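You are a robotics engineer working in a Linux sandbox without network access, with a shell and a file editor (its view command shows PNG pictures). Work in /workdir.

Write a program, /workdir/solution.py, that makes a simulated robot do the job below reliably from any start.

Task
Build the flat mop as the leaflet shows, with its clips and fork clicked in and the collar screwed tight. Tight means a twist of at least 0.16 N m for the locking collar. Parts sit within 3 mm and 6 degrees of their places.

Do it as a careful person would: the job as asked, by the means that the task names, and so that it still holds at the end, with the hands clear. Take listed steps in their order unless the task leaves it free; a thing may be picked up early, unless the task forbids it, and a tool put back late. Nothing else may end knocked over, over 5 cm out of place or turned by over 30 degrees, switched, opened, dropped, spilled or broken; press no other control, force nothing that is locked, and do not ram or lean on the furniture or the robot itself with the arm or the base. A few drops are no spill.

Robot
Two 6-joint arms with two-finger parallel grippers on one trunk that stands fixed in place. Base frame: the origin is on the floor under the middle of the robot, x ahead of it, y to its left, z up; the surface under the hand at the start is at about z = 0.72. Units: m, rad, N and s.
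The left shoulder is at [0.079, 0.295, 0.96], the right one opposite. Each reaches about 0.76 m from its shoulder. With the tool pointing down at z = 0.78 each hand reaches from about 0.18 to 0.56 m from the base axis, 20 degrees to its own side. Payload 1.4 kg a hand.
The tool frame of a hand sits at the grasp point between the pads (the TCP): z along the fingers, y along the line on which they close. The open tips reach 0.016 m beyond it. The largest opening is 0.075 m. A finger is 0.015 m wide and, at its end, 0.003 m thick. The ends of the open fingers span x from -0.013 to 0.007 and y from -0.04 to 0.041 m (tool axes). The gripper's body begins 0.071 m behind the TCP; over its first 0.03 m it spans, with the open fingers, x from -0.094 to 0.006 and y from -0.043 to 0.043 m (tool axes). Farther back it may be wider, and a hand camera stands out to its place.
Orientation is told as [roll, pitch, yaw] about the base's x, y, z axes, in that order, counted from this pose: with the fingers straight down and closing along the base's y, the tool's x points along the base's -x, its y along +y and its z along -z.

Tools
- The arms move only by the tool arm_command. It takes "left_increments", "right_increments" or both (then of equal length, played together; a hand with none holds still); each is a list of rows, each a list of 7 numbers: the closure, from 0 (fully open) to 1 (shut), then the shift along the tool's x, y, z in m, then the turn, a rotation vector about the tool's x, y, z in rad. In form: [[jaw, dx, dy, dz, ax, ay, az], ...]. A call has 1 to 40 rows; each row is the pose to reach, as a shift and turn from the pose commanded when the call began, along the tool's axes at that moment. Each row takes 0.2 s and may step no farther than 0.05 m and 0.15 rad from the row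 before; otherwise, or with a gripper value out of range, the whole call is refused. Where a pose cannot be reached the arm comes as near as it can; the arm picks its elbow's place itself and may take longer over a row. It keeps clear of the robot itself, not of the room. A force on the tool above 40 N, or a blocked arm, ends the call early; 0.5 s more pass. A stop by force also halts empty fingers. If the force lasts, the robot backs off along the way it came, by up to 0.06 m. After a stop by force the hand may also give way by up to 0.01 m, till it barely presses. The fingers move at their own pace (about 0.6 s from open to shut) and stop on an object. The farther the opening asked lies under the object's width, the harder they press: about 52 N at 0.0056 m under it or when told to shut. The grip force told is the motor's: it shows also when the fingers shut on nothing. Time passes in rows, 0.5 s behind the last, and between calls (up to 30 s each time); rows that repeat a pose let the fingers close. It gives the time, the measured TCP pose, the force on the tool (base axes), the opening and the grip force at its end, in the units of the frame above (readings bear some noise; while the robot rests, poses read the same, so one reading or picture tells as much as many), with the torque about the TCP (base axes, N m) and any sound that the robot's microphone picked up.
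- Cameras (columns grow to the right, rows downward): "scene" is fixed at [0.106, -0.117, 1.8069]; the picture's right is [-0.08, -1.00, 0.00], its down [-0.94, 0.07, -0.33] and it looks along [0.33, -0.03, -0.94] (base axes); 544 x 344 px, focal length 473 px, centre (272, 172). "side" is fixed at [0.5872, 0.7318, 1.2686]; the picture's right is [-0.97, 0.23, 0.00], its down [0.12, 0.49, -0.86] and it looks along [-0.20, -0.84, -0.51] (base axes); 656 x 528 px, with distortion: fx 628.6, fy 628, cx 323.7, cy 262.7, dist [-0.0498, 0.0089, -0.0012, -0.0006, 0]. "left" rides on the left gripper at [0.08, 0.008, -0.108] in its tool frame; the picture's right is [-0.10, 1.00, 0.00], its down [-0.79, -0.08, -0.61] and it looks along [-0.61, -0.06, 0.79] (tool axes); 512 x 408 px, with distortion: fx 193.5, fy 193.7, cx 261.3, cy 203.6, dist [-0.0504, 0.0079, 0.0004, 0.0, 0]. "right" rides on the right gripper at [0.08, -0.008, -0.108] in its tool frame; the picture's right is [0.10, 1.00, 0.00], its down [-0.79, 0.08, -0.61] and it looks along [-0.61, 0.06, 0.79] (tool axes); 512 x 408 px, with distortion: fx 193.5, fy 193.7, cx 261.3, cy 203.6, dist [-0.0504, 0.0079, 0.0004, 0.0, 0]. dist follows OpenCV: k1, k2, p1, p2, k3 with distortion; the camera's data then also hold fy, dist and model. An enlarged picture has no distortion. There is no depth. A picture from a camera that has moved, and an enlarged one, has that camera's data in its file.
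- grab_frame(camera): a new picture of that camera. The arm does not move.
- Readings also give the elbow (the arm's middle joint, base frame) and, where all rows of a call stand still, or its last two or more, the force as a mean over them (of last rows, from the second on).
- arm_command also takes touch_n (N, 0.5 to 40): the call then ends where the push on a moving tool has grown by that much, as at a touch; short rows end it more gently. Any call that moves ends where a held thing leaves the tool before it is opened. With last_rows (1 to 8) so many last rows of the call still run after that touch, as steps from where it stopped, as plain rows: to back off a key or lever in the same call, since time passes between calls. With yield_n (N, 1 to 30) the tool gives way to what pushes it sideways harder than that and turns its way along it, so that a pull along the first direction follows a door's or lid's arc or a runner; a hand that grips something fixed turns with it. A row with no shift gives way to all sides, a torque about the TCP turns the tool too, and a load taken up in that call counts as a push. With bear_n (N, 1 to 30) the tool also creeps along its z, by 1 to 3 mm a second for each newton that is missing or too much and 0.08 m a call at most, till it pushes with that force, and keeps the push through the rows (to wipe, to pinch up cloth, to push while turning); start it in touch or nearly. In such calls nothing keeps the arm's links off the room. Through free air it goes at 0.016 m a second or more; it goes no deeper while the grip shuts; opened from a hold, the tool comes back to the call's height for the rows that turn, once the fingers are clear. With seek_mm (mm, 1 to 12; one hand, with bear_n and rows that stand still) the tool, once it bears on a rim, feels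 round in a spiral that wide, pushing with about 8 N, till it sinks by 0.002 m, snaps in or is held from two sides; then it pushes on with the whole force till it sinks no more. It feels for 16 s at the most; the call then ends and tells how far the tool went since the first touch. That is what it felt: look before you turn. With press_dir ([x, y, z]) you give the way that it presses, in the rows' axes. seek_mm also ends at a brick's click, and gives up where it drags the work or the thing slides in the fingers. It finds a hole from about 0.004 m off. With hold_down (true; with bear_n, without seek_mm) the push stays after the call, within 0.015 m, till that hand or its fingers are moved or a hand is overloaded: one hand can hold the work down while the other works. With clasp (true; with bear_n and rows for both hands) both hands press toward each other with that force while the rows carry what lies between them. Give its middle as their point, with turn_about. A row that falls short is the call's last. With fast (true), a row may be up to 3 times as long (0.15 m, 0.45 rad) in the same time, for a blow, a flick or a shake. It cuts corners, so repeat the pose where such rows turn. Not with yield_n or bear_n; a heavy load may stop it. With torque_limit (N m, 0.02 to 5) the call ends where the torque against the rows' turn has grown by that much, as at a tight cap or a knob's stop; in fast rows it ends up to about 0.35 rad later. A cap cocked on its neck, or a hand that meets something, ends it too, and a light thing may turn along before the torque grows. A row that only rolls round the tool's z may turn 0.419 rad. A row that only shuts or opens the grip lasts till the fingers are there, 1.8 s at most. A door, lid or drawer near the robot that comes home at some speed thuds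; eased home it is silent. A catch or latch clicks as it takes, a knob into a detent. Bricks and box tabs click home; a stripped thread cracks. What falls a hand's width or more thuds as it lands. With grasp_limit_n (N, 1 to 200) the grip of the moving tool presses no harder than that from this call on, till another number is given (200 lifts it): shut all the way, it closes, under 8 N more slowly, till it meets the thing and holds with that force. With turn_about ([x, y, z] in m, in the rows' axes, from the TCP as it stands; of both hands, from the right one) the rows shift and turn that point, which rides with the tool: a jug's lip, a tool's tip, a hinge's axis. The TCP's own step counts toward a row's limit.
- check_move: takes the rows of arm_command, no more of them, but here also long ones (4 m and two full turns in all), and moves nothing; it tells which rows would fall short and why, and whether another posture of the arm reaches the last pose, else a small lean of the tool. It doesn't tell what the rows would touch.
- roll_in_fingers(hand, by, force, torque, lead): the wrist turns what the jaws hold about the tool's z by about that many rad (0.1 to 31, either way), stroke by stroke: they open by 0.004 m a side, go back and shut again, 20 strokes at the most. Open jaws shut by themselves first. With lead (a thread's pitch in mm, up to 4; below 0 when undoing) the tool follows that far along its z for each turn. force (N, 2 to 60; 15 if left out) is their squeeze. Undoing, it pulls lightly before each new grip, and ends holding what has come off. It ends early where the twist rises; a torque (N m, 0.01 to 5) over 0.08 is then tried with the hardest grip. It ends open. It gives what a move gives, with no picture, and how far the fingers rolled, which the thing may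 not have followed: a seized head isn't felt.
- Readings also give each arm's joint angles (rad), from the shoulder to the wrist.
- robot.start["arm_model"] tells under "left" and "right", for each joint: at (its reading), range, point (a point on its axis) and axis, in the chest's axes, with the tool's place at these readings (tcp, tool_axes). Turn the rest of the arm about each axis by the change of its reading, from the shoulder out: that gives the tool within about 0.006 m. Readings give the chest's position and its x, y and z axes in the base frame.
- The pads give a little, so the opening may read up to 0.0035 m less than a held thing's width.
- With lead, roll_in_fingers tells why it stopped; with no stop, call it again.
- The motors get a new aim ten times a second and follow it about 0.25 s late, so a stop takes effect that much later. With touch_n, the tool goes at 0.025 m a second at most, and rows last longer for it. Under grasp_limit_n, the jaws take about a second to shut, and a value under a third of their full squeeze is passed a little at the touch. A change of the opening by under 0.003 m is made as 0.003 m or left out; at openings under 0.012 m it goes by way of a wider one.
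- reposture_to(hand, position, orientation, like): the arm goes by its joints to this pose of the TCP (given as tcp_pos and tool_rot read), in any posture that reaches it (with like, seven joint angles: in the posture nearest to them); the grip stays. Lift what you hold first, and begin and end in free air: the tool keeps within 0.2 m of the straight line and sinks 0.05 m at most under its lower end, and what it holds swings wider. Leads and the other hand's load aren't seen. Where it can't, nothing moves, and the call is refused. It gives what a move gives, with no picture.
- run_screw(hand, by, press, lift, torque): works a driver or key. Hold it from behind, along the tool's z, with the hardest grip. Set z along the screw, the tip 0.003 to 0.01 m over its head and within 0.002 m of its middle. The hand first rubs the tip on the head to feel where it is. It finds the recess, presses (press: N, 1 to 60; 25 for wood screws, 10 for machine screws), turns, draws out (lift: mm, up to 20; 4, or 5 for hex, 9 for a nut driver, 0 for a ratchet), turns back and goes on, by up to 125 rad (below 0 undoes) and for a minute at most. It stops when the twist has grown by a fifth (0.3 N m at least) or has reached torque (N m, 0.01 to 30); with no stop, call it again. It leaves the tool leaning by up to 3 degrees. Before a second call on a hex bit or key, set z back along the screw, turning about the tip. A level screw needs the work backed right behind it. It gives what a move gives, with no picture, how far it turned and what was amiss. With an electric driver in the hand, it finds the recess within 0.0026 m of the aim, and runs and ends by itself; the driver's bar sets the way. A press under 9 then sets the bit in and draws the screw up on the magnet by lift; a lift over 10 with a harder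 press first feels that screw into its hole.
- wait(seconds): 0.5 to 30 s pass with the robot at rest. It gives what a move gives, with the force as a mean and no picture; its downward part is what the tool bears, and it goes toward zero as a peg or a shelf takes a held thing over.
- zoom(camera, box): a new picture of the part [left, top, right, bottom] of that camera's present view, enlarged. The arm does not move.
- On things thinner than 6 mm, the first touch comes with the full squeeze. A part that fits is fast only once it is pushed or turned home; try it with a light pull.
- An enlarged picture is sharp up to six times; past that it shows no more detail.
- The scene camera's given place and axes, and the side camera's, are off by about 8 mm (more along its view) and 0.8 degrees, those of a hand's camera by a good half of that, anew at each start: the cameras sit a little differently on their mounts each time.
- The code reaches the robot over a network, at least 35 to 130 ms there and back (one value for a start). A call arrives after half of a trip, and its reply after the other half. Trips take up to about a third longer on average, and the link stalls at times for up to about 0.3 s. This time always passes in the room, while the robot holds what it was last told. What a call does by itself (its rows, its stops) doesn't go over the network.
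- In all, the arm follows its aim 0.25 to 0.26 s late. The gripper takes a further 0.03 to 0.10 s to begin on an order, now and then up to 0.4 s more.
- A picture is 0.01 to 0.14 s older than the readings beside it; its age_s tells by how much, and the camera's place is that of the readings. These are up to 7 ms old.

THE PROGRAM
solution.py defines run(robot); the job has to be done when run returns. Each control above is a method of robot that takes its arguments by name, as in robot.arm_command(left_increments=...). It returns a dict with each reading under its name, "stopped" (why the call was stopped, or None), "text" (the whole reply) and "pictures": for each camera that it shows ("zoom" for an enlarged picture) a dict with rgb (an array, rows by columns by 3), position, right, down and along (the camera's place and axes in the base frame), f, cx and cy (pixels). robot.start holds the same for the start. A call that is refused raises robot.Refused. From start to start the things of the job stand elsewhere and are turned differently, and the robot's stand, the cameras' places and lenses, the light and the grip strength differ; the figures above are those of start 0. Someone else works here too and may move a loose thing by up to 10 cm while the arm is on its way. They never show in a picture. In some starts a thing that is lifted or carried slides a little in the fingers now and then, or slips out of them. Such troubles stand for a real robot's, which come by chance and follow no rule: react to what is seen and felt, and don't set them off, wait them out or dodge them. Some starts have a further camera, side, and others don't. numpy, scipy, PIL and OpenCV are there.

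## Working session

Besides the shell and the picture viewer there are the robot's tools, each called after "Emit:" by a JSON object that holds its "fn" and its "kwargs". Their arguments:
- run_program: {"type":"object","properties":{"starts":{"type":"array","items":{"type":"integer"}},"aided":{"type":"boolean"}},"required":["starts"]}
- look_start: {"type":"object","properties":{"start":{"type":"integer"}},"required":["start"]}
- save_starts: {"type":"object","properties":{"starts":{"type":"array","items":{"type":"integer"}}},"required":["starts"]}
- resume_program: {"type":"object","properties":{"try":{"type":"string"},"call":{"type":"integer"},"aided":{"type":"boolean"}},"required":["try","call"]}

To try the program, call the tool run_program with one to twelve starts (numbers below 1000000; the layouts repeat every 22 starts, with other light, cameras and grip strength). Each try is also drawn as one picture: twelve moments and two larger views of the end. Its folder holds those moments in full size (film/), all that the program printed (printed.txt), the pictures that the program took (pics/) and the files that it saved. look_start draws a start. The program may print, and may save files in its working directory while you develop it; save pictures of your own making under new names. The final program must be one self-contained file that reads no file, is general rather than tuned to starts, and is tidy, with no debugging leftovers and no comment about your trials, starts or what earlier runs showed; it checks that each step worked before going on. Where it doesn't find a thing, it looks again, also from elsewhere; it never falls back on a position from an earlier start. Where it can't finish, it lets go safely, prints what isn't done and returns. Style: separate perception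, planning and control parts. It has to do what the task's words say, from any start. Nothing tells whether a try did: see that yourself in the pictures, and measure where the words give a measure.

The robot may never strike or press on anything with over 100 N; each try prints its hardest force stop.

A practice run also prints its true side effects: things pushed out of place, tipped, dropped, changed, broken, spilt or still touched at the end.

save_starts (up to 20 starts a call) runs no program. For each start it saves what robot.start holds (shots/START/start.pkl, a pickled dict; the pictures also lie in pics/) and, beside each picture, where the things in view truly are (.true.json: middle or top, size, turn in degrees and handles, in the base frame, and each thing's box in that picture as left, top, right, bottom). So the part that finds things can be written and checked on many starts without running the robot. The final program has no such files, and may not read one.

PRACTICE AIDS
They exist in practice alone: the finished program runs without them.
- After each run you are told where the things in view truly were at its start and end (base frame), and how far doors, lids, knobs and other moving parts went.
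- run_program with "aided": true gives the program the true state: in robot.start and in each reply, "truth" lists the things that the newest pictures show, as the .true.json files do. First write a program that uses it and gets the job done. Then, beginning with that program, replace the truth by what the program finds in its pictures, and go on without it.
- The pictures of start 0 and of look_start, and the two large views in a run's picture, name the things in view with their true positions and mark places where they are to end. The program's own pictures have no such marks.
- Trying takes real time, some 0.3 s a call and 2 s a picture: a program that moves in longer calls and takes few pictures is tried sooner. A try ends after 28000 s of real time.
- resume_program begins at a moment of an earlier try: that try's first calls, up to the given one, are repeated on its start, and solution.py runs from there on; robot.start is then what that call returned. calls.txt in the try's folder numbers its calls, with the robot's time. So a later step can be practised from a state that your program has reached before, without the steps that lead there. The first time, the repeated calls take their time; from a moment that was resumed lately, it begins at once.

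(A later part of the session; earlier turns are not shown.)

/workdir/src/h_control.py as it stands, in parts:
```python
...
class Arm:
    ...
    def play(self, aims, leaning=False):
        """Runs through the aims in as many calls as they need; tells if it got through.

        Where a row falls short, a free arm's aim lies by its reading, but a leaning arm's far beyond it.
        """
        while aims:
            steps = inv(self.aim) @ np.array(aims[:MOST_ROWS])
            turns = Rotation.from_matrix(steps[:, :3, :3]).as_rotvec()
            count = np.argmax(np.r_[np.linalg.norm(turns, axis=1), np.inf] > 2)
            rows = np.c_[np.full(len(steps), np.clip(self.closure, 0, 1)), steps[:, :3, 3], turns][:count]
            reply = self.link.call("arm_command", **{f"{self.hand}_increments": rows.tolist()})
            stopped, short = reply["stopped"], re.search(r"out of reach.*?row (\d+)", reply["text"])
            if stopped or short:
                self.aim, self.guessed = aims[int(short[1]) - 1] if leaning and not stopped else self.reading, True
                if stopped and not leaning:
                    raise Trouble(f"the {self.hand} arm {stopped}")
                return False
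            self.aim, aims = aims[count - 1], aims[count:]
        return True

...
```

```bash
cd /workdir; cat > /tmp/mont.py <<'E'
import cv2, numpy as np, sys
d='/workdir/runs/%s/pics/'%sys.argv[1]
ims=[]
for n in map(int,sys.argv[3:]):
    im=cv2.imread(d+'%03d_zoom.png'%n); im=((im/255.)**0.7*255).astype(np.uint8); s=min(330/im.shape[0],420/im.shape[1]); im=cv2.resize(im,None,fx=s,fy=s); im=cv2.copyMakeBorder(im,0,330-im.shape[0],0,420-im.shape[1],0); cv2.putText(im,str(n),(4,22),0,0.7,(0,255,255),2); ims.append(im)
c=int(sys.argv[2])
while len(ims)%c: ims.append(ims[0]*0)
cv2.imwrite('/tmp/m.png',np.vstack([np.hstack(ims[k:k+c]) for k in range(0,len(ims),c)]))
E
python /tmp/mont.py 100_start189 4 359 368 371 378 384 391 395 396; grep -n "def pin_shape" -A16 src/c_models.py; grep -n "class Load" -A25 src/*.py | cut -d- -f3-; sed -n 330,372p runs/100_start189/calls.txt | tr '\n' ';' | sed 's/arm_command/A/g; s/zoom/z/g; s/ s / /g'
```

```text
131:def pin_shape():
132-    shaft = mm_drum((2.45, 0), (2.45, 43.6), (0.8, 46), frame=pose(ALONG_X), count=16)
133-    return body(RED, [mm_box((-23.8, 0), (-7.9, 7.9), (-7.9, 7.9))], 1.5 * MM, 2 * MM) + body(RED, [shaft], 0, 2 * MM)
134-
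135-
136-def tube_shape(knob_colour=DARK, spacing=2.5 * MM):
137-    return (body(METAL, [mm_drum((11, 0), (11, 190))], 0.3 * MM, 4 * MM)
138-            + body(knob_colour, [mm_drum((8, 190), (8, 210), (6.2, 212))], 0.3 * MM, spacing))
139-
140-
141-def end_on_tube_shape():
142-    """The tube as seen from just over its knob. Its shiny foot is left out, as it melts into the rim below it."""
143-    shape = tube_shape(PLAIN, 1.5 * MM)
144-    return replace(shape, edges=shape.edges[shape.edges[:, 2] > 2 * MM])
145-
146-
147-def knob_shape():
src/e_vision.py:132:class Load:
    """A part in a hand: where it lay, and its poses in the tool's frame as last seen and as gripped or slid to."""
    hand: str
    kind: Kind
    width: float
    lay: np.ndarray
    pose: np.ndarray
    gripped: np.ndarray
    troubles: int = 0

    @property
    def cloud(self):
        return apply(self.pose, self.kind.cloud)

    @property
    def grasp(self):
        return Grasp(inv(self.pose), self.width)


def find_plate(cameras, world, name):
    """The pose of the plate, with what is built on it, wherever a camera sees it."""
    assembly, fits = copy(PLATE), []
    assembly.shape = world.assembly()
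    for place in [world.plate[:3, 3]] * bool(world.built) + teal_patches(cameras.balance(name)):
        poses = [PLATE.twin_near(T, world.plate) for T in rest_poses(PLATE, place)]
        fits.append(find_near(assembly, poses, cameras.look(name, around(place, 0.19)), 0.06, 10))
330 553.6 A;331 556.0 A;332 557.4 A;333 558.5 A;334 561.1 A;335 561.2 z;336 562.6 A;337 567.5 A;338 570.9 A;339 573.1 A;340 573.2 z;341 575.8 A;342 577.8 A;343 579.4 A;344 581.1 A;345 582.1 A;346 583.9 A;347 584.0 z;348 589.5 A;349 591.7 A;350 593.9 A;351 594.0 z;352 594.6 z;353 600.5 A;354 600.6 z;355 600.7 z;356 603.6 A;357 603.7 z;358 606.4 A;359 606.5 z;360 606.6 z;361 606.7 z;362 606.8 z;363 607.0 z;364 607.1 z;365 607.2 z;366 613.1 A;367 613.2 z;368 613.5 z;369 619.5 A;370 619.6 z;371 619.7 z;372 622.6 A;
```

View /tmp/m.png

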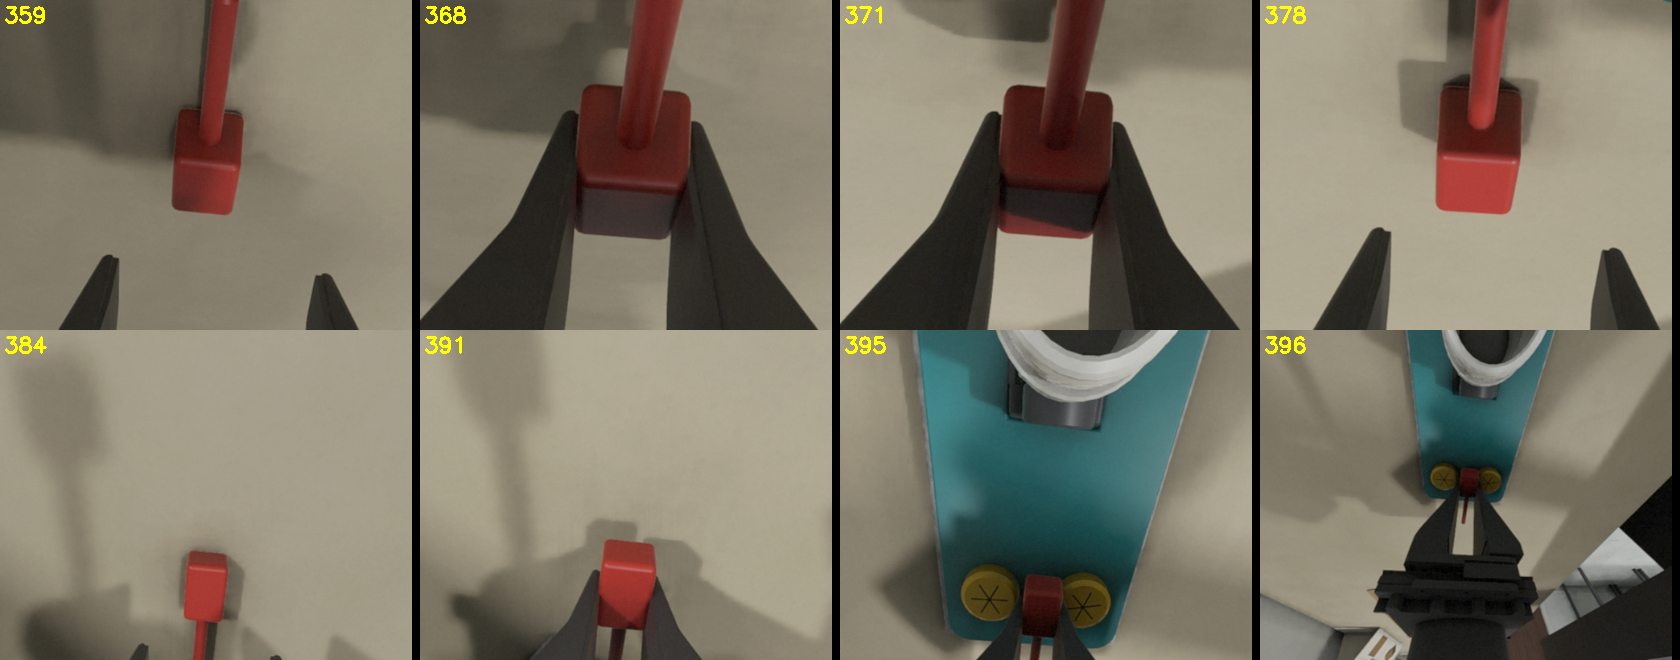

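```bash
cd /workdir; ls; wc -l src/*; cat src/l_main.py
```

```text
exp.py
final_065.py
final_067.py
final_075.py
final_080.py
final_082.py
final_084.py
final_086.py
final_088.py
final_100.py
pics
runs
shots
solution.py
src
src_bak_025
src_bak_030
src_bak_031
src_bak_033
src_bak_036
src_bak_042
src_bak_049
src_bak_054
src_bak_061
src_bak_064
src_bak_067
src_bak_075
src_bak_080
src_bak_082
src_bak_084
src_bak_086
src_bak_088
src_bak_100
start0
tools
view
   196 src/a_geometry.py
    57 src/b_kinematics.py
   319 src/c_models.py
   298 src/d_perception.py
    70 src/e_calibration.py
   175 src/e_search.py
   302 src/e_vision.py
   155 src/f_planning.py
   265 src/g_transfer.py
   175 src/h_control.py
   280 src/i_worker.py
   392 src/j_fitter.py
   102 src/k_screw.py
   144 src/l_main.py
  2930 total
def note(*a): pass
# =============================================================================
# Control: the whole job
# =============================================================================

MOST_TROUBLES = 10
MISHAPS = Trouble, ValueError, LookupError


class Builder(Fitter):
    """Works through the leaflet's steps, and takes up again what went wrong."""

    def __init__(self, robot):
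        super().__init__(robot)
        self.awake = self.tight = self.done = False

    def missing(self):
        """The kinds of the parts that should lie loose."""
        kinds = [step.kind for step in STEPS[len(self.world.built):]]
        if self.load:
            kinds.remove(self.load.kind)
        return kinds

    @staticmethod
    def purpose(step, kind, T):
        """The step, if a part that lies so is to be taken for it. A socket that has fallen is first stood up."""
        return step if kind is step.kind and (kind is not SOCKET or T[2, 2] > 0.9) else None

    def choose(self, step):
        """The visit that takes the next part for a step, or else one that is in its way; and that part."""
        world = self.world
        things = sorted((thing for thing in world.loose if thing.kind is step.kind), key=lambda thing: -thing.score)
        if not things:
            raise Trouble(f"no {step.kind.name} is in sight")
        fallen = step.kind is not FORK and things[0].pose[2, 2] < 0.7
        for closely, thing in itertools.product((False, True)[int(fallen):], things):
            if closely:
                self.examine(thing)
            if self.purpose(step, SOCKET, thing.pose):
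                self.orient(thing)
            with suppress(Trouble):
                return plan_pick(world, self.purpose(step, thing.kind, thing.pose), thing), thing
        other = plan_clearing(world, self.purpose(step, things[0].kind, things[0].pose), things[0])
        return plan_pick(world, None, other), other

    def bring(self, step):
        """Brings a part to its seat, with as many new grips as that needs."""
        for _ in range(12):
            if self.load is None and not self.pick(*self.choose(step)):
                continue
            visit = plan_place(self.world, self.purpose(step, self.load.kind, self.load.lay), self.load)
            if visit.station.seat is not None:
                checkpoint(self, "holding")
                self.insert(step, visit)
                return self.secure(visit.hand)
            self.put_down(visit)
        raise Trouble(f"the {step.kind.name} does not get to its seat")

    def proceed(self):
        """Does the next thing that is due."""
        if not self.awake:
            self.wake()
            self.awake = True
            self.survey(self.missing())
        elif self.last and not self.last.secured:
            self.secure()
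        elif len(self.world.built) < len(STEPS):
            checkpoint(self, f"step {len(self.world.built)}")
            self.bring(STEPS[len(self.world.built)])
        elif not self.tight:
            checkpoint(self, "screw")
            Screwing(self).run()
            self.tight = True
        else:
            self.review()
            self.park(*HANDS)
            self.done = True
            print("Done." if self.link.latched else "Not done: click the fork in")

    def review(self):
        """Makes sure that the collar has gone down its thread, and makes good what screwing it has worked loose."""
        off = self.inspect(STEP_OF[COLLAR], COLLAR_SEAT)
        if off is None or off[2, 3] > 3.5 * MM:
            self.tight = False
            raise Trouble("the collar is not down")
        checkpoint(self, "review")
        self.refasten()
        self.dress_pin()

    def recover(self):
        """Looks at everything anew. A part that keeps giving trouble is put down, to be taken afresh.

        If that is the pin, the socket may be at fault and is fitted anew.
        """
        if not self.holds():
            self.load = None
        if not self.awake:
            return
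        self.survey(self.missing(), fallen=True)
        if self.last and self.last.step.kind is SOCKET:
            self.last.secured = False
        if self.load:
            self.load.troubles += 1
            kind = self.load.kind
            if self.load.troubles > (3 if kind is TUBE else 1):
                self.put_down(plan_place(self.world, None, self.load))
                if kind is PIN and self.world.built[-1][0] is SOCKET:
                    self.unfit(STEP_OF[SOCKET], np.eye(4))

    def build(self):
        troubles, troubled = [], False
        while not self.done:
            try:
                if troubled:
                    self.recover()
                troubled = False
                self.proceed()
            except MISHAPS as trouble:
                print(f"Trouble: {trouble}.")
                note("TROUBLE", trouble, "" if isinstance(trouble, Trouble) else traceback.format_exc()[-900:])
                checkpoint(self, "trouble")
                troubled = True
                troubles.append(len(self.world.built))
                if troubles.count(troubles[-1]) >= MOST_TROUBLES:
                    return self.give_up()

    def give_up(self):
        """Puts down what a hand holds, parks the arms and tells what is not done."""
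        for anywhere in (True, True, False):
            with suppress(*MISHAPS):
                if self.holds():
                    load = self.load
                    back = Visit(load.hand, Station(load.lay, 0.06 * Z), load.lay, load.grasp)
                    self.put_down(plan_place(self.world, None, load) if anywhere else back)
        for hand in HANDS:
            with suppress(*MISHAPS):
                self.park(hand)
        fitted = len(self.world.built) - bool(self.last and not self.last.secured)
        left = [f"fit the {step.kind.name}" for step in STEPS[fitted:]]
        print("Not done:", ", ".join(left + ["tighten the collar"] * (not self.tight) + ["set the pin square"]))


def run(robot):
    Builder(robot).build()
```

```bash
cd /workdir; cat src/g_transfer.py
```

```text
# =============================================================================
# Planning: how a part gets to its seat
# =============================================================================

HOVER, STAND_OFF = mm(4, 60)
REGRASP_COST, FAR_OUT = 2.5, 0.65
BLIND_SIGHTS = {CLIP: (70 * DEG, 78 * DEG), PIN: (58 * DEG, 72 * DEG)}
END_ON_SIGHT = 55 * DEG, 80 * DEG
HAND_OUTLINE = hand_cloud(0.03)[ConvexHull(hand_cloud(0.03)).vertices]


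@dataclass(eq=False)
class Station:
    """A pose in which a part lies or may be put, the shift that frees it from there, and what a visit costs extra."""
    pose: np.ndarray
    out: np.ndarray
    seat: np.ndarray = None
    final: bool = False
    cost: float = 0.0


@dataclass
class Visit:
    """A hand at a station, with the part's pose there and the grasp on it."""
    hand: str
    station: Station
    pose: np.ndarray
    grasp: Grasp

    @property
    def tool(self):
        return self.pose @ self.grasp.tool


def seat_stations(world, step):
    return [Station(world.plate @ seat, -(step.depth + HOVER) * (world.plate @ seat)[:3, :3] @ step.way, seat, True)
            for seat in world.free_seats(step)]


def free_spots(world, radius, most, without=None):
    """Bare places on the table with that much room around them, spread out, the roomiest first."""
    room = cv2.distanceTransform(world.bare.astype(np.uint8), cv2.DIST_L2, 3)[::5, ::5].ravel() * CELL
    places = GRID[::5, ::5].reshape(-1, 2)
    keep = (room > radius) & (np.abs(places[:, 0] - 0.45) < 0.19) & (np.abs(places[:, 1]) < 0.5)
    places = np.c_[places[keep], np.full(keep.sum(), TABLE_Z + 0.01)]
    apart = np.min([solid.distance(places) for solid in world.obstacles(without)], axis=0)
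    spots = []
    for k in np.argsort(-np.minimum(apart, 0.07) + 0.1 * np.abs(places[:, 0] - 0.42) + 0.03 * np.abs(places[:, 1])):
        if apart[k] > radius + 0.012 and all(np.linalg.norm(places[k] - spot) > 0.07 for spot in spots):
            spots.append(places[k])
    return spots[:most]


def relay_stations(world, kind, without=None, fallen=False):
    """Where a part can be put down to be taken anew; one that has fallen may have to be laid on its side."""
    spots = free_spots(world, 0.012 + min(kind.radius / 2, 0.025), 14, without)
    places = list(itertools.product(spots, kind.rests[:2 if kind is FORK else 1]))
    if fallen:
        places += itertools.product(spots[:5], kind.rests[2:])
    poses = [shift((*spot[:2], 0)) @ turn(Z * yaw) @ rest for spot, rest in places
             for yaw in np.arange(0, max(kind.period if rest[2, 2] > 0.99 else 6.28, 0.1), 30 * DEG)]
    if kind is TUBE:
        solids = world.obstacles(without) + FURNITURE[:1]
        poses = [T for T in poses if all(solid.distance(apply(T, kind.cloud)).min() > 0.02 for solid in solids)]
    if kind is COLLAR:
        poses.append(world.stand.pose @ shift(STAND_HEIGHT * Z))
    return [Station(T, 0.02 * Z, cost=5.0 * (kind is TUBE)) for T in poses]


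class Transfer:
    """Finds the cheapest chain of grasps over stations to a seat. Collisions are checked only where it matters."""

    def __init__(self, kind, stations, spaces, grasps):
        self.stations, self.spaces, self.grasps = stations, spaces, grasps
        self.parts = np.array([station.pose for station in stations])[:, None] @ kind.twins
        self.holds = np.array([grasp.tool for grasp in grasps])
        self.final = np.array([station.final for station in stations])
        self.outs = np.array([station.out for station in stations])
        self.cost = np.full((len(spaces), *self.parts.shape[:2], len(grasps)), np.inf)
        self.checked = np.zeros(self.cost.shape, bool)
        heights = (np.einsum("vi,gij->vgj", part[:, 2], self.holds) for part in self.parts)
        index = np.nonzero([(z[..., 2] < 0.2) & ((z[..., :3] @ HAND_OUTLINE.T).min(-1) + z[..., 3] > TABLE_Z)
                            for z in heights])
        tools = self.parts[index[:2]] @ self.holds[index[2]]
        tilt, sight = np.arccos(np.clip(-tools[:, 2, 2], -1, 1)), np.arccos(-tools[:, 2, :3] @ unit(PADS - CAMERA))
        awkward = (tilt**2 + 0.6 * ramp(sight, 50 * DEG, 90 * DEG)) * (1 + self.final[index[0]])
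        if kind in BLIND_SIGHTS:
            awkward += 4 * self.final[index[0]] * ramp(sight, *BLIND_SIGHTS[kind])
        if kind in (SOCKET, TUBE):
            awkward += 4 * (self.parts[index[0], 0, 2, 2] < 0.7) * ramp(sight, *END_ON_SIGHT)
        awkward += np.array([grasp.cost for grasp in grasps])[index[2]] / 2
        awkward += np.array([station.cost for station in stations])[index[0]]
        for cost, space in zip(self.cost, spaces):
            cost[index] = awkward + space.strain(self.ways(tools, self.outs[index[0]])).max(axis=1) * 0.6

    @staticmethod
    def ways(tools, outs):
        """For tool poses at stations (n, 4, 4): these, and the ends of the ways with the part and without it."""
        poses = np.repeat(tools[:, None], 3, axis=1)
        poses[:, 1, :3, 3] += outs
        poses[:, 2, :3, 3] -= STAND_OFF * tools[:, :3, 2]
        return poses

    def check(self, h, s, g, rank):
        """Adds the collisions to the costs of a hand's most promising visits at a station, among grasps like g."""
        width, space = self.grasps[g].width, self.spaces[h]
        unlike = np.array([grasp.width != width for grasp in self.grasps])
        rank = np.where(self.checked[h, s] | unlike, np.inf, self.cost[h, s] + rank)
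        rank[:, g] -= 0.3
        order = np.argsort(rank, axis=None)[:8]
        v, g = np.unravel_index(order[np.isfinite(rank.ravel()[order])], rank.shape)
        there, shut, opened = self.ways(self.parts[s, v] @ self.holds[g], self.outs[s]).swapaxes(0, 1)
        clear = np.minimum(space.clearance_at(np.linspace(there, shut, 3), width),
                           space.clearance_at(np.linspace(there, opened, 3), width + FINGER_GAP)).min(axis=0)
        self.cost[h, s, v, g] += np.where(clear > 0.5 * MM, ramp(clear, 5 * MM, 0), np.inf)
        self.checked[h, s, v, g] = True

    def cheapest_chain(self, starts, held):
        """The visits (hand, station, grasp, what each grasp costs at its other end) by the present costs; or None."""
        visits = self.cost.min(axis=2)
        value = np.where(self.final, 0, np.inf)
        for _ in range(4):
            carried = (visits + value[:, None]).min(axis=1)
            value = np.where(self.final, 0, REGRASP_COST + (visits + carried[:, None]).min(axis=(0, 2)))
        carried = (visits + value[:, None]).min(axis=1)
        chain, s, grip = [], value[:starts].argmin(), held
        if not np.isfinite(carried[held] if held else value[s]):
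            return None
        while not chain or not self.final[s]:
            if grip is None:
                grip = np.unravel_index((visits[:, s] + carried).argmin(), carried.shape)
                chain.append((grip[0], s, grip[1], carried[grip[0]]))
            (h, g), grip = grip, None
            taken = visits[h, s] if chain else np.where(np.arange(len(self.grasps)) == g, 0, np.inf)
            s = (visits[h, :, g] + value).argmin()
            chain.append((h, s, g, taken))
        return chain

    def twin(self, h, s, g):
        """The index of the part's best turn for a hand, a station and a grasp."""
        return self.cost[h, s, :, g].argmin()

    def solve(self, starts=1, held=None):
        """The visits from taking the part at one of the first stations, or from holding it as (hand, grasp)."""
        for _ in range(max(400, len(self.grasps))):
            chain = self.cheapest_chain(starts, held)
            if chain is None:
                break
            unchecked = [(h, s, g, rank) for h, s, g, rank in chain if not self.checked[h, s, self.twin(h, s, g), g]]
            if not unchecked:
                return [Visit(self.spaces[h].hand, self.stations[s], self.parts[s, self.twin(h, s, g)], self.grasps[g])
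                        for h, s, g, _ in chain]
            for entry in unchecked:
                self.check(*entry)
        raise Trouble("no way to the seat was found")


def spaces_for(world, without=None):
    return [Space(hand, world.calibration, world.obstacles(without), parked(other_hand(hand))) for hand in HANDS]


def goals(world, step, kind, T, without=None):
    """The stations for a part that has the pose T. Without a step, any place where it stands as usual will do."""
    relays = relay_stations(world, kind, without, fallen=T[2, 2] < (-0.3 if kind is FORK else 0.7))
    if step:
        return seat_stations(world, step) + relays
    return [replace(station, final=abs(station.pose[2, 2] - kind.rests[0][2, 2]) < 0.1) for station in relays]


def plan_pick(world, step, thing):
    """The visit that takes a loose part on its way to a step's seat, or aside.

    A part that was measured a little too low has the room round it that it would have on its support.
    Where there is no other way, the fingers come crooked to a part with flat sides, which turns as they close,
    and the hand's tilt is chosen in finer steps for a part at the end of its reach.
    """
    sunk = TABLE_Z + floor_at([world.stand], thing.middle) - thing.hull.low[2]
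    rise = shift(sunk * (0 < sunk < 5 * MM) * Z)
    kind, T = thing.kind, rise @ thing.pose
    starts = [Station(T, thing.out)]
    if kind in (FORK, PIN) and thing.hull.low[2] < TABLE_Z + 4 * MM:
        pivot = apply(T @ kind.grasps[0].tool, PADS)
        starts += [Station(turn(Z * a * DEG, pivot) @ T, thing.out, cost=2 + abs(a) / 10)
                   for a in (-33, -22, -11, 11, 22, 33)]
    stations = starts + goals(world, step, kind, T, thing if step else None)
    far = all(np.hypot(*(thing.middle - base)[:2]) > FAR_OUT for base in ARM_BASE.values())
    for splits in (1, 4) if far else (1,):
        tilts = [turn(Y * k * PINCH_STEP / splits, PADS) for k in range(splits)]
        grasps = [replace(grasp, tool=grasp.tool @ tilt) for grasp in kind.grasps for tilt in tilts]
        with suppress(Trouble):
            visit = Transfer(kind, stations, spaces_for(world, thing), grasps).solve(len(starts))[0]
            return replace(visit, pose=inv(rise) @ visit.pose)
    raise Trouble(f"no hand can take the {kind.name}")


def plan_place(world, step, load):
    """The visit that puts a held part into a step's seat, or down on the way there, or aside.

    If there is no such way, the part is set down leaning, as little as will do.
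    """
    for goal, lean in [(step, 0)] + [(None, a * DEG) for a in (0, 8, -8, 16, -16, 30, -30, 50, -50)]:
        grasps = [Grasp(inv(turn(Y * lean, PADS) @ load.pose), load.width)] + load.kind.grasps
        with suppress(Trouble):
            transfer = Transfer(load.kind, goals(world, goal, load.kind, load.lay), spaces_for(world), grasps)
            visit = transfer.solve(held=(HANDS.index(load.hand), 0))[0]
            T = visit.tool @ load.pose
            rise = np.subtract(*(apply(A, load.kind.hull.corners)[:, 2].min() for A in (visit.pose, T)))
            return Visit(load.hand, visit.station, shift(rise * Z) @ T, load.grasp)
    raise Trouble(f"there is no place for the {load.kind.name}")


def plan_clearing(world, step, thing):
    """The loose neighbour that keeps the hands from a part."""
    others = [other for other in world.loose if other is not thing and other.kind is not TUBE]
    for other in sorted(others, key=lambda other: np.linalg.norm(other.middle - thing.middle))[:3]:
        cleared = copy(world)
        cleared.loose = [kept for kept in world.loose if kept is not other]
        with suppress(Trouble):
            plan_pick(cleared, step, thing)
            return other
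    raise Trouble(f"no hand can take the {thing.kind.name}")


def plan_press(world, step, seat):
    """The visit in which fingertips push a part into its seat with the least give in the arm."""
    part, choices = world.plate @ seat, []
    way = part[:3, :3] @ step.way
    for space in spaces_for(world):
        for T in part @ step.kind.twins:
            tools = T @ np.array([press.tool for press in step.presses])
            strains = space.strain(tools) + space.strain(shift(-0.03 * way) @ tools)
            for press, tool, strain in zip(step.presses, tools, strains):
                if strain < np.inf:
                    lead = give(space.hand, inverse(space.hand, tool)[0], apply(tool, FINGER_REACH * Z), -20 * Z)
                    choices.append((10 * np.abs(lead).max() + 0.3 * strain, space, Visit(space.hand, None, T, press)))
    for _, space, visit in sorted(choices, key=lambda choice: choice[0]):
        poses = np.array([shift(-back * way) @ visit.tool for back in mm(7, 30)])
        if space.clearance_at(poses, visit.grasp.width).min() > 4 * MM:
            return visit
    raise Trouble(f"no hand can push on the {step.kind.name}")


def plan_orbit(world, collar):
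    """The hand and its poses, in the collar's frame, for the longest clockwise stroke round the tube."""
    yaws, best = np.arange(360, 0, -6) * DEG, (0, None, None)
    for space in spaces_for(world):
        for tilt in np.r_[-80:-40:5, 45:81:5] * DEG:
            R = spins(Z, yaws) @ rot(-Y * tilt) @ TOOL_DOWN
            local = transforms(R, COLLAR_GRIP * Z - R @ PADS)
            strain = space.strain(collar @ local)
            free = strain < 0.8
            if free.sum() > best[0]:
                poses = collar @ local[free]
                clear = np.minimum(space.clearance_at(poses, COLLAR_WIDTH + FINGER_GAP),
                                   space.clearance_at(poses @ shift(-0.04 * Z), COLLAR_WIDTH + FINGER_GAP))
                free[free] = clear > 6 * MM
                smooth = np.abs(np.diff(inverse(space.hand, collar @ local)[0], axis=0, append=0)).max(axis=1) < 0.3
                smooth[-1] = True
                for start in np.flatnonzero(free):
                    count = np.argmin(np.r_[np.roll(free & np.roll(smooth, 1), -start)[:25], False])
                    if count > best[0]:
                        best = count, space.hand, np.roll(local, -start, axis=0)[:count]
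    if best[0] < 4:
        raise Trouble("no hand can turn the collar")
    return best[1:]
```

```bash
cd /workdir; cat src/i_worker.py
```

```text
# =============================================================================
# Control: looking around, taking and putting down
# =============================================================================

class Worker:
    """Moves the arms among the things on the table and keeps the world up to date."""

    def __init__(self, robot):
        self.link, calibration = Link(robot), Calibration()
        self.arms = {hand: Arm(self.link, hand, calibration) for hand in HANDS}
        self.cameras, self.world = Cameras(self.link, self.arms), World(calibration)
        self.load = None
        self.unknown, self.mistaken = [], []
        self.looked_from = {hand: [parked(hand)] for hand in HANDS}

    def space(self, hand):
        solids = self.world.obstacles() + self.unknown
        return Space(hand, self.world.calibration, solids, self.arms[other_hand(hand)].joints)

    def cargo(self, hand):
        return self.load.cloud if self.load and self.load.hand == hand else None

    def route(self, hand, joints):
        arm, space = self.arms[hand], self.space(hand)
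        for margin, narrows in mm((22, 0), (13, 0), (7, 0), (13, 30), (7, 50)):
            route = space.route(arm.joints, joints, arm.width, self.cargo(hand), margin, narrows)
            if route is not None:
                return route
        raise Trouble(f"the {hand} arm finds no free way")

    def travel(self, hand, joints):
        """Takes an arm to a posture, by a new route from wherever it falls short."""
        if not any(self.arms[hand].travel(self.route(hand, joints)) for _ in range(4)):
            raise Trouble(f"the {hand} arm does not get there")

    def park(self, *hands):
        """Folds arms back. Nothing holds them there, so one that rests far from its aim has lost track of it."""
        for arm in map(self.arms.get, hands):
            if joint_distance(arm.joints, parked(arm.hand)) > 0.03:
                self.travel(arm.hand, parked(arm.hand))
            arm.guessed |= np.linalg.norm(gap(arm.aim, arm.reading)[:3]) > 12 * MM

    @contextmanager
    def overlooking(self, hand):
        """Turns a parked hand's camera to the middle of the table for a while."""
        self.travel(hand, parked(hand, 0.3))
        yield
        self.park(hand)

    def go(self, hand, tool):
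        self.park(other_hand(hand))
        self.travel(hand, inverse(hand, tool)[0])

    def free_hands(self, point):
        """The hands that hold nothing, the one nearer to a point first."""
        hands = [hand for hand in HANDS if self.cargo(hand) is None]
        return sorted(hands, key=lambda hand: np.linalg.norm(point - ARM_BASE[hand]))

    def look_at(self, target, distances, hands=None, across=0 * Z):
        """Brings a hand's camera to a target, from a posture unlike the last ones; gives the hand."""
        for direction, hand in itertools.product((across, 0 * Z), hands or self.free_hands(target)):
            self.park(other_hand(hand))
            choices = viewpoints(self.space(hand), target, distances, self.arms[hand].width, direction)
            if choices:
                earlier = self.looked_from[hand]
                earlier.append(max(choices, key=lambda q: min(np.linalg.norm(q - other) for other in earlier[-4:])))
                self.travel(hand, earlier[-1])
                return hand
        raise Trouble("no hand gets a view of the place")

    @contextmanager
    def keeping_high(self):
        """Keeps the arms above the parts, while it is not known where they lie."""
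        self.unknown = [box((0.15, -1, 0), (1, 1, TABLE_Z + 0.085))]
        if self.world.stand:
            self.unknown.append(drum(((0.04, 0), (0.04, 0.23)), self.world.stand.pose, 12))
        try:
            yield
        finally:
            self.unknown = []

    def spot_plate(self):
        """Finds the plate with the scene camera, or else with a hand's; gives that camera's name and the pose seen."""
        for name in ("scene", *self.free_hands(self.world.plate[:3, 3])):
            with self.overlooking(name) if name in HANDS else nullcontext(), suppress(Trouble):
                seen = find_plate(self.cameras, self.world, name)
                self.world.calibration.loosen_plate(0.02, seen)
                return name, seen
        raise Trouble("the plate is not in sight")

    def wake(self):
        """Parks the arms over whatever lies below them, and fits the cameras and the arms to the scene."""
        world, cameras = self.world, self.cameras
        for hand, arm in self.arms.items():
            self.unknown = [box((0.3, -1, 0), (1, 1, min(arm.tool[2, 3] - 0.03, 0.99)))]
            world.wall = min(-0.62, arm.tool[1, 3] - 0.1)
            if arm.width < WIDEST - 2 * MM:
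                arm.open_to(WIDEST)
            self.park(hand)
        (finder, seen), mounted = self.spot_plate(), {}
        for hand in HANDS:
            with self.overlooking(hand), suppress(Trouble):
                cameras.balance(hand)
                mounted[hand] = cameras.fit_mount(hand)
                sight_plate(cameras, world, hand, 0.05)
        cameras.align(finder, seen, world.plate)
        views = cameras.tiles("scene") + [cameras.look("right")]
        world.leaflet = find_leaflet([cameras.look("scene"), views[-1]], world.plate)
        world.stand = next(iter(search(STAND, views, world.built_things(), 1, doubt=6)), None)
        world.wall = right_edge(bare_table(views))
        with self.keeping_high():
            for hand, count in itertools.product(HANDS[::-1], range(4)):
                with suppress(Trouble):
                    self.look_at(world.plate[:3, 3], (0.25, 0.3, 0.36, 0.43, 0.5), [hand])
                    mounted[hand] = mounted[hand] or cameras.fit_mount(hand)
                    sight_plate(cameras, world, hand, 0.03 if count < 2 else 0.012)
            self.park(*HANDS)

    def outlooks(self):
        """Sets of views of the table: from the scene camera first, then from the hands at more and more places."""
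        cameras = self.cameras
        views = cameras.tiles("scene")
        self.world.bare = bare_table(views + [cameras.look("right")])
        yield views
        for hand in HANDS[::-1]:
            with self.overlooking(hand):
                views = cameras.tiles(hand)
            yield views
        for y, x in itertools.product((-0.42, -0.12, 0.18), (0.35, 0.6)):
            with suppress(Trouble):
                with self.keeping_high():
                    hand = self.look_at(np.array([x, y, TABLE_Z]), (0.3, 0.36, 0.43, 0.5))
                yield [cameras.look(hand, table_patch((x - 0.16, x + 0.16), (y - 0.18, y + 0.18)))]

    def relocate_plate(self):
        """Finds the plate anew, wherever it may have got to."""
        finder, seen = self.spot_plate()
        for hand in self.free_hands(seen[:3, 3]):
            with self.overlooking(hand), suppress(Trouble):
                sight_plate(self.cameras, self.world, hand, 0.03)
                break
        self.cameras.align(finder, seen, self.world.plate)

    def survey(self, kinds, fallen=False):
        """Finds the plate, the stand and the loose parts of these kinds, which may have fallen."""
        world = self.world
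        self.park(*HANDS)
        world.loose = []
        self.relocate_plate()
        found = {kind: [] for kind in (STAND, TUBE, CLIP, COLLAR, PIN, FORK, SOCKET) if kind in kinds or kind is STAND}
        for views in self.outlooks():
            known = world.built_things() + [world.leaflet] * bool(world.leaflet)
            for kind in found:
                count = max(kinds.count(kind), 1)
                if kind is TUBE and found[STAND]:
                    found[TUBE] = find_tube(views, found[STAND][0], known, found[TUBE], self.mistaken)
                elif sum(thing.score > GOOD for thing in found[kind]) < count:
                    found[kind] = search(kind, views, known, count, fallen and kind is not STAND,
                                         found=found[kind], mistaken=self.mistaken)
                known += [thing for thing in found[kind][:count] if thing.score > FAINT]
            world.stand = next((thing for thing in known if thing.kind is STAND), world.stand)
            world.loose = [thing for thing in known if thing.kind in kinds and thing in found[thing.kind]]
            if found[STAND] and sum(thing.score > GOOD for thing in world.loose) == len(kinds):
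                break
        if not world.stand:
            raise Trouble("the stand is not in sight")
        world.wall = min([world.wall] + [thing.hull.low[1] - 0.04 for thing in world.fixtures() + world.loose
                                         if thing.score > GOOD and thing.kind is not LEAFLET])

    def examine(self, thing, across=0 * Z):
        """Measures a loose thing's pose from nearby; gives the view."""
        hand = self.look_at(thing.middle, (0.17, 0.21, 0.26, 0.32, 0.4), across=across)
        return self.measure(thing, hand, 0.025)

    def orient(self, socket):
        """Finds which way an upright socket's cross hole runs, which shows only from the side."""
        evidence, blockers = 0.0, self.world.blockers(socket)
        for _ in range(5):
            view = self.examine(socket, across=Z)
            evidence += hole_shown(socket.pose, view, blockers) - hole_shown(socket.pose @ QUARTER_TURN, view, blockers)
            note("HOLE", evidence, np.abs(unit(apply(inv(socket.pose), view.eye))))
            if abs(evidence) > 1.2:
                break
        if evidence < 0:
            socket.pose = socket.pose @ QUARTER_TURN

    def measure(self, thing, hand, radius):
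        try:
            seen, view = sight_thing(self.cameras, self.world, hand, thing, radius)
        except Trouble:
            self.mistaken.append(thing)
            raise
        thing.pose = thing.kind.twin_near(seen, thing.pose)
        return view

    def grip(self, visit, thing):
        """Grips a part as a visit says, after a close look at it; tells whether it lay as the visit supposed."""
        arm, planned = self.arms[visit.hand], thing.pose
        self.park(other_hand(arm.hand))
        arm.open_to(visit.grasp.width + FINGER_GAP)
        hover = visit.tool @ shift(-STAND_OFF * Z)
        self.go(arm.hand, hover)
        approach = Approach(arm, hover, hover[:3, 2])
        approach.settle(hover)
        self.measure(thing, arm.hand, 0.02)
        tool = thing.pose @ inv(planned) @ visit.tool
        change = gap(visit.tool, tool)
        if np.linalg.norm(change[:3]) > 10 * MM or np.linalg.norm(change[3:]) > 6 * DEG:
            return False
        approach.settle(tool @ shift(-STAND_OFF * Z), 1 * MM)
        with arm.way_back(visit.grasp.width + FINGER_GAP):
            for back, allowed in mm((30, 9), (10, 7), (0, 5.5)):
                arm.slide(tool @ shift(-back * Z), 0.006)
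                miss = (inv(tool) @ arm.tool)[:3, 3] + back * Z
                note("pick miss", miss * 1000)
                if np.linalg.norm(miss - max(miss[2], 0) / 2 * Z) > allowed:
                    raise Trouble(f"the fingers met something on the way to the {thing.kind.name}")
            off = gap(shift(PADS), inv(arm.tool) @ tool @ shift(PADS)) * (1, 0, 1, 0, 1, 0)
            arm.open_to(0)
            if abs(arm.width + 1.5 * MM - visit.grasp.width) > 5 * MM:
                raise Trouble(f"the fingers missed the {thing.kind.name}")
        self.world.loose.remove(thing)
        in_hand = nudge(shift(PADS), off) @ shift(-PADS) @ inv(visit.grasp.tool)
        self.load = Load(arm.hand, thing.kind, visit.grasp.width, thing.pose, in_hand, in_hand)
        return True

    def pick(self, visit, thing):
        """Grips a part and lifts it clear; a tube that sinks in the fingers is lifted that much farther."""
        if self.grip(visit, thing):
            arm, gripped = self.arms[visit.hand], self.load.pose
            arm.slide(shift(visit.station.out) @ arm.tool, 0.008)
            self.check_load()
            sunk = (arm.tool @ (gripped - self.load.pose))[2, 3]
            if thing.kind is TUBE and sunk > 5 * MM:
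                arm.slide(shift(sunk * Z) @ arm.tool, 0.008)
        return self.load is not None

    def holds(self):
        return self.load is not None and abs(self.arms[self.load.hand].width + 1.5 * MM - self.load.width) < 8 * MM

    def check_load(self, also=()):
        """Measures how the part sits in the fingers; gives the view, which also holds the further points."""
        load, arm = self.load, self.arms[self.load.hand]
        if not self.holds():
            raise Trouble(f"the {load.kind.name} has slipped out of the fingers")
        corners = apply(arm.tool @ load.pose, load.kind.hull.corners)
        view = self.cameras.look(load.hand, around([*corners, *also], 0.012))
        self.load = sight_load(view, arm.tool, load, self.world.blockers())
        return view

    def check_room(self, planned, tool):
        """Makes sure that the hand can still take the load, which may have slid since the plan, to a tool's pose."""
        load = self.load
        swung = np.linalg.norm(gap(planned.pose, load.pose)[3:]) > 25 * DEG
        if swung or load.gripped is not planned.gripped and not self.space(load.hand).admits(tool, load.width):
            raise Trouble(f"the {load.kind.name} has slid too far in the fingers")

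    def let_go(self):
        """Opens the fingers and draws them back."""
        load, self.load = self.load, None
        arm = self.arms[load.hand]
        arm.open_to(load.width + FINGER_GAP * 0.8)
        arm.slide(arm.tool @ shift(-STAND_OFF * Z), 0.008)

    def put_down(self, visit):
        """Sets the held part down at a station on the way, and looks where it has come to lie."""
        arm, planned = self.arms[visit.hand], self.load
        self.go(arm.hand, shift(visit.station.out) @ visit.tool)
        with suppress(Trouble):
            self.check_load()
        tool = visit.pose @ inv(self.load.pose)
        self.check_room(planned, tool)
        Approach(arm, tool, -Z).settle(shift(0.01 * Z) @ tool, 2 * MM)
        arm.slide(shift(-3 * MM * Z) @ tool, 0.002)
        note("down", gap(tool, arm.tool)[:3] * 1000, arm.push)
        arm.relax()
        thing = Thing(self.load.kind, self.load.kind.twin_near(visit.station.pose, visit.pose))
        self.let_go()
        self.world.loose.append(thing)
        self.measure(thing, arm.hand, 0.01)
```

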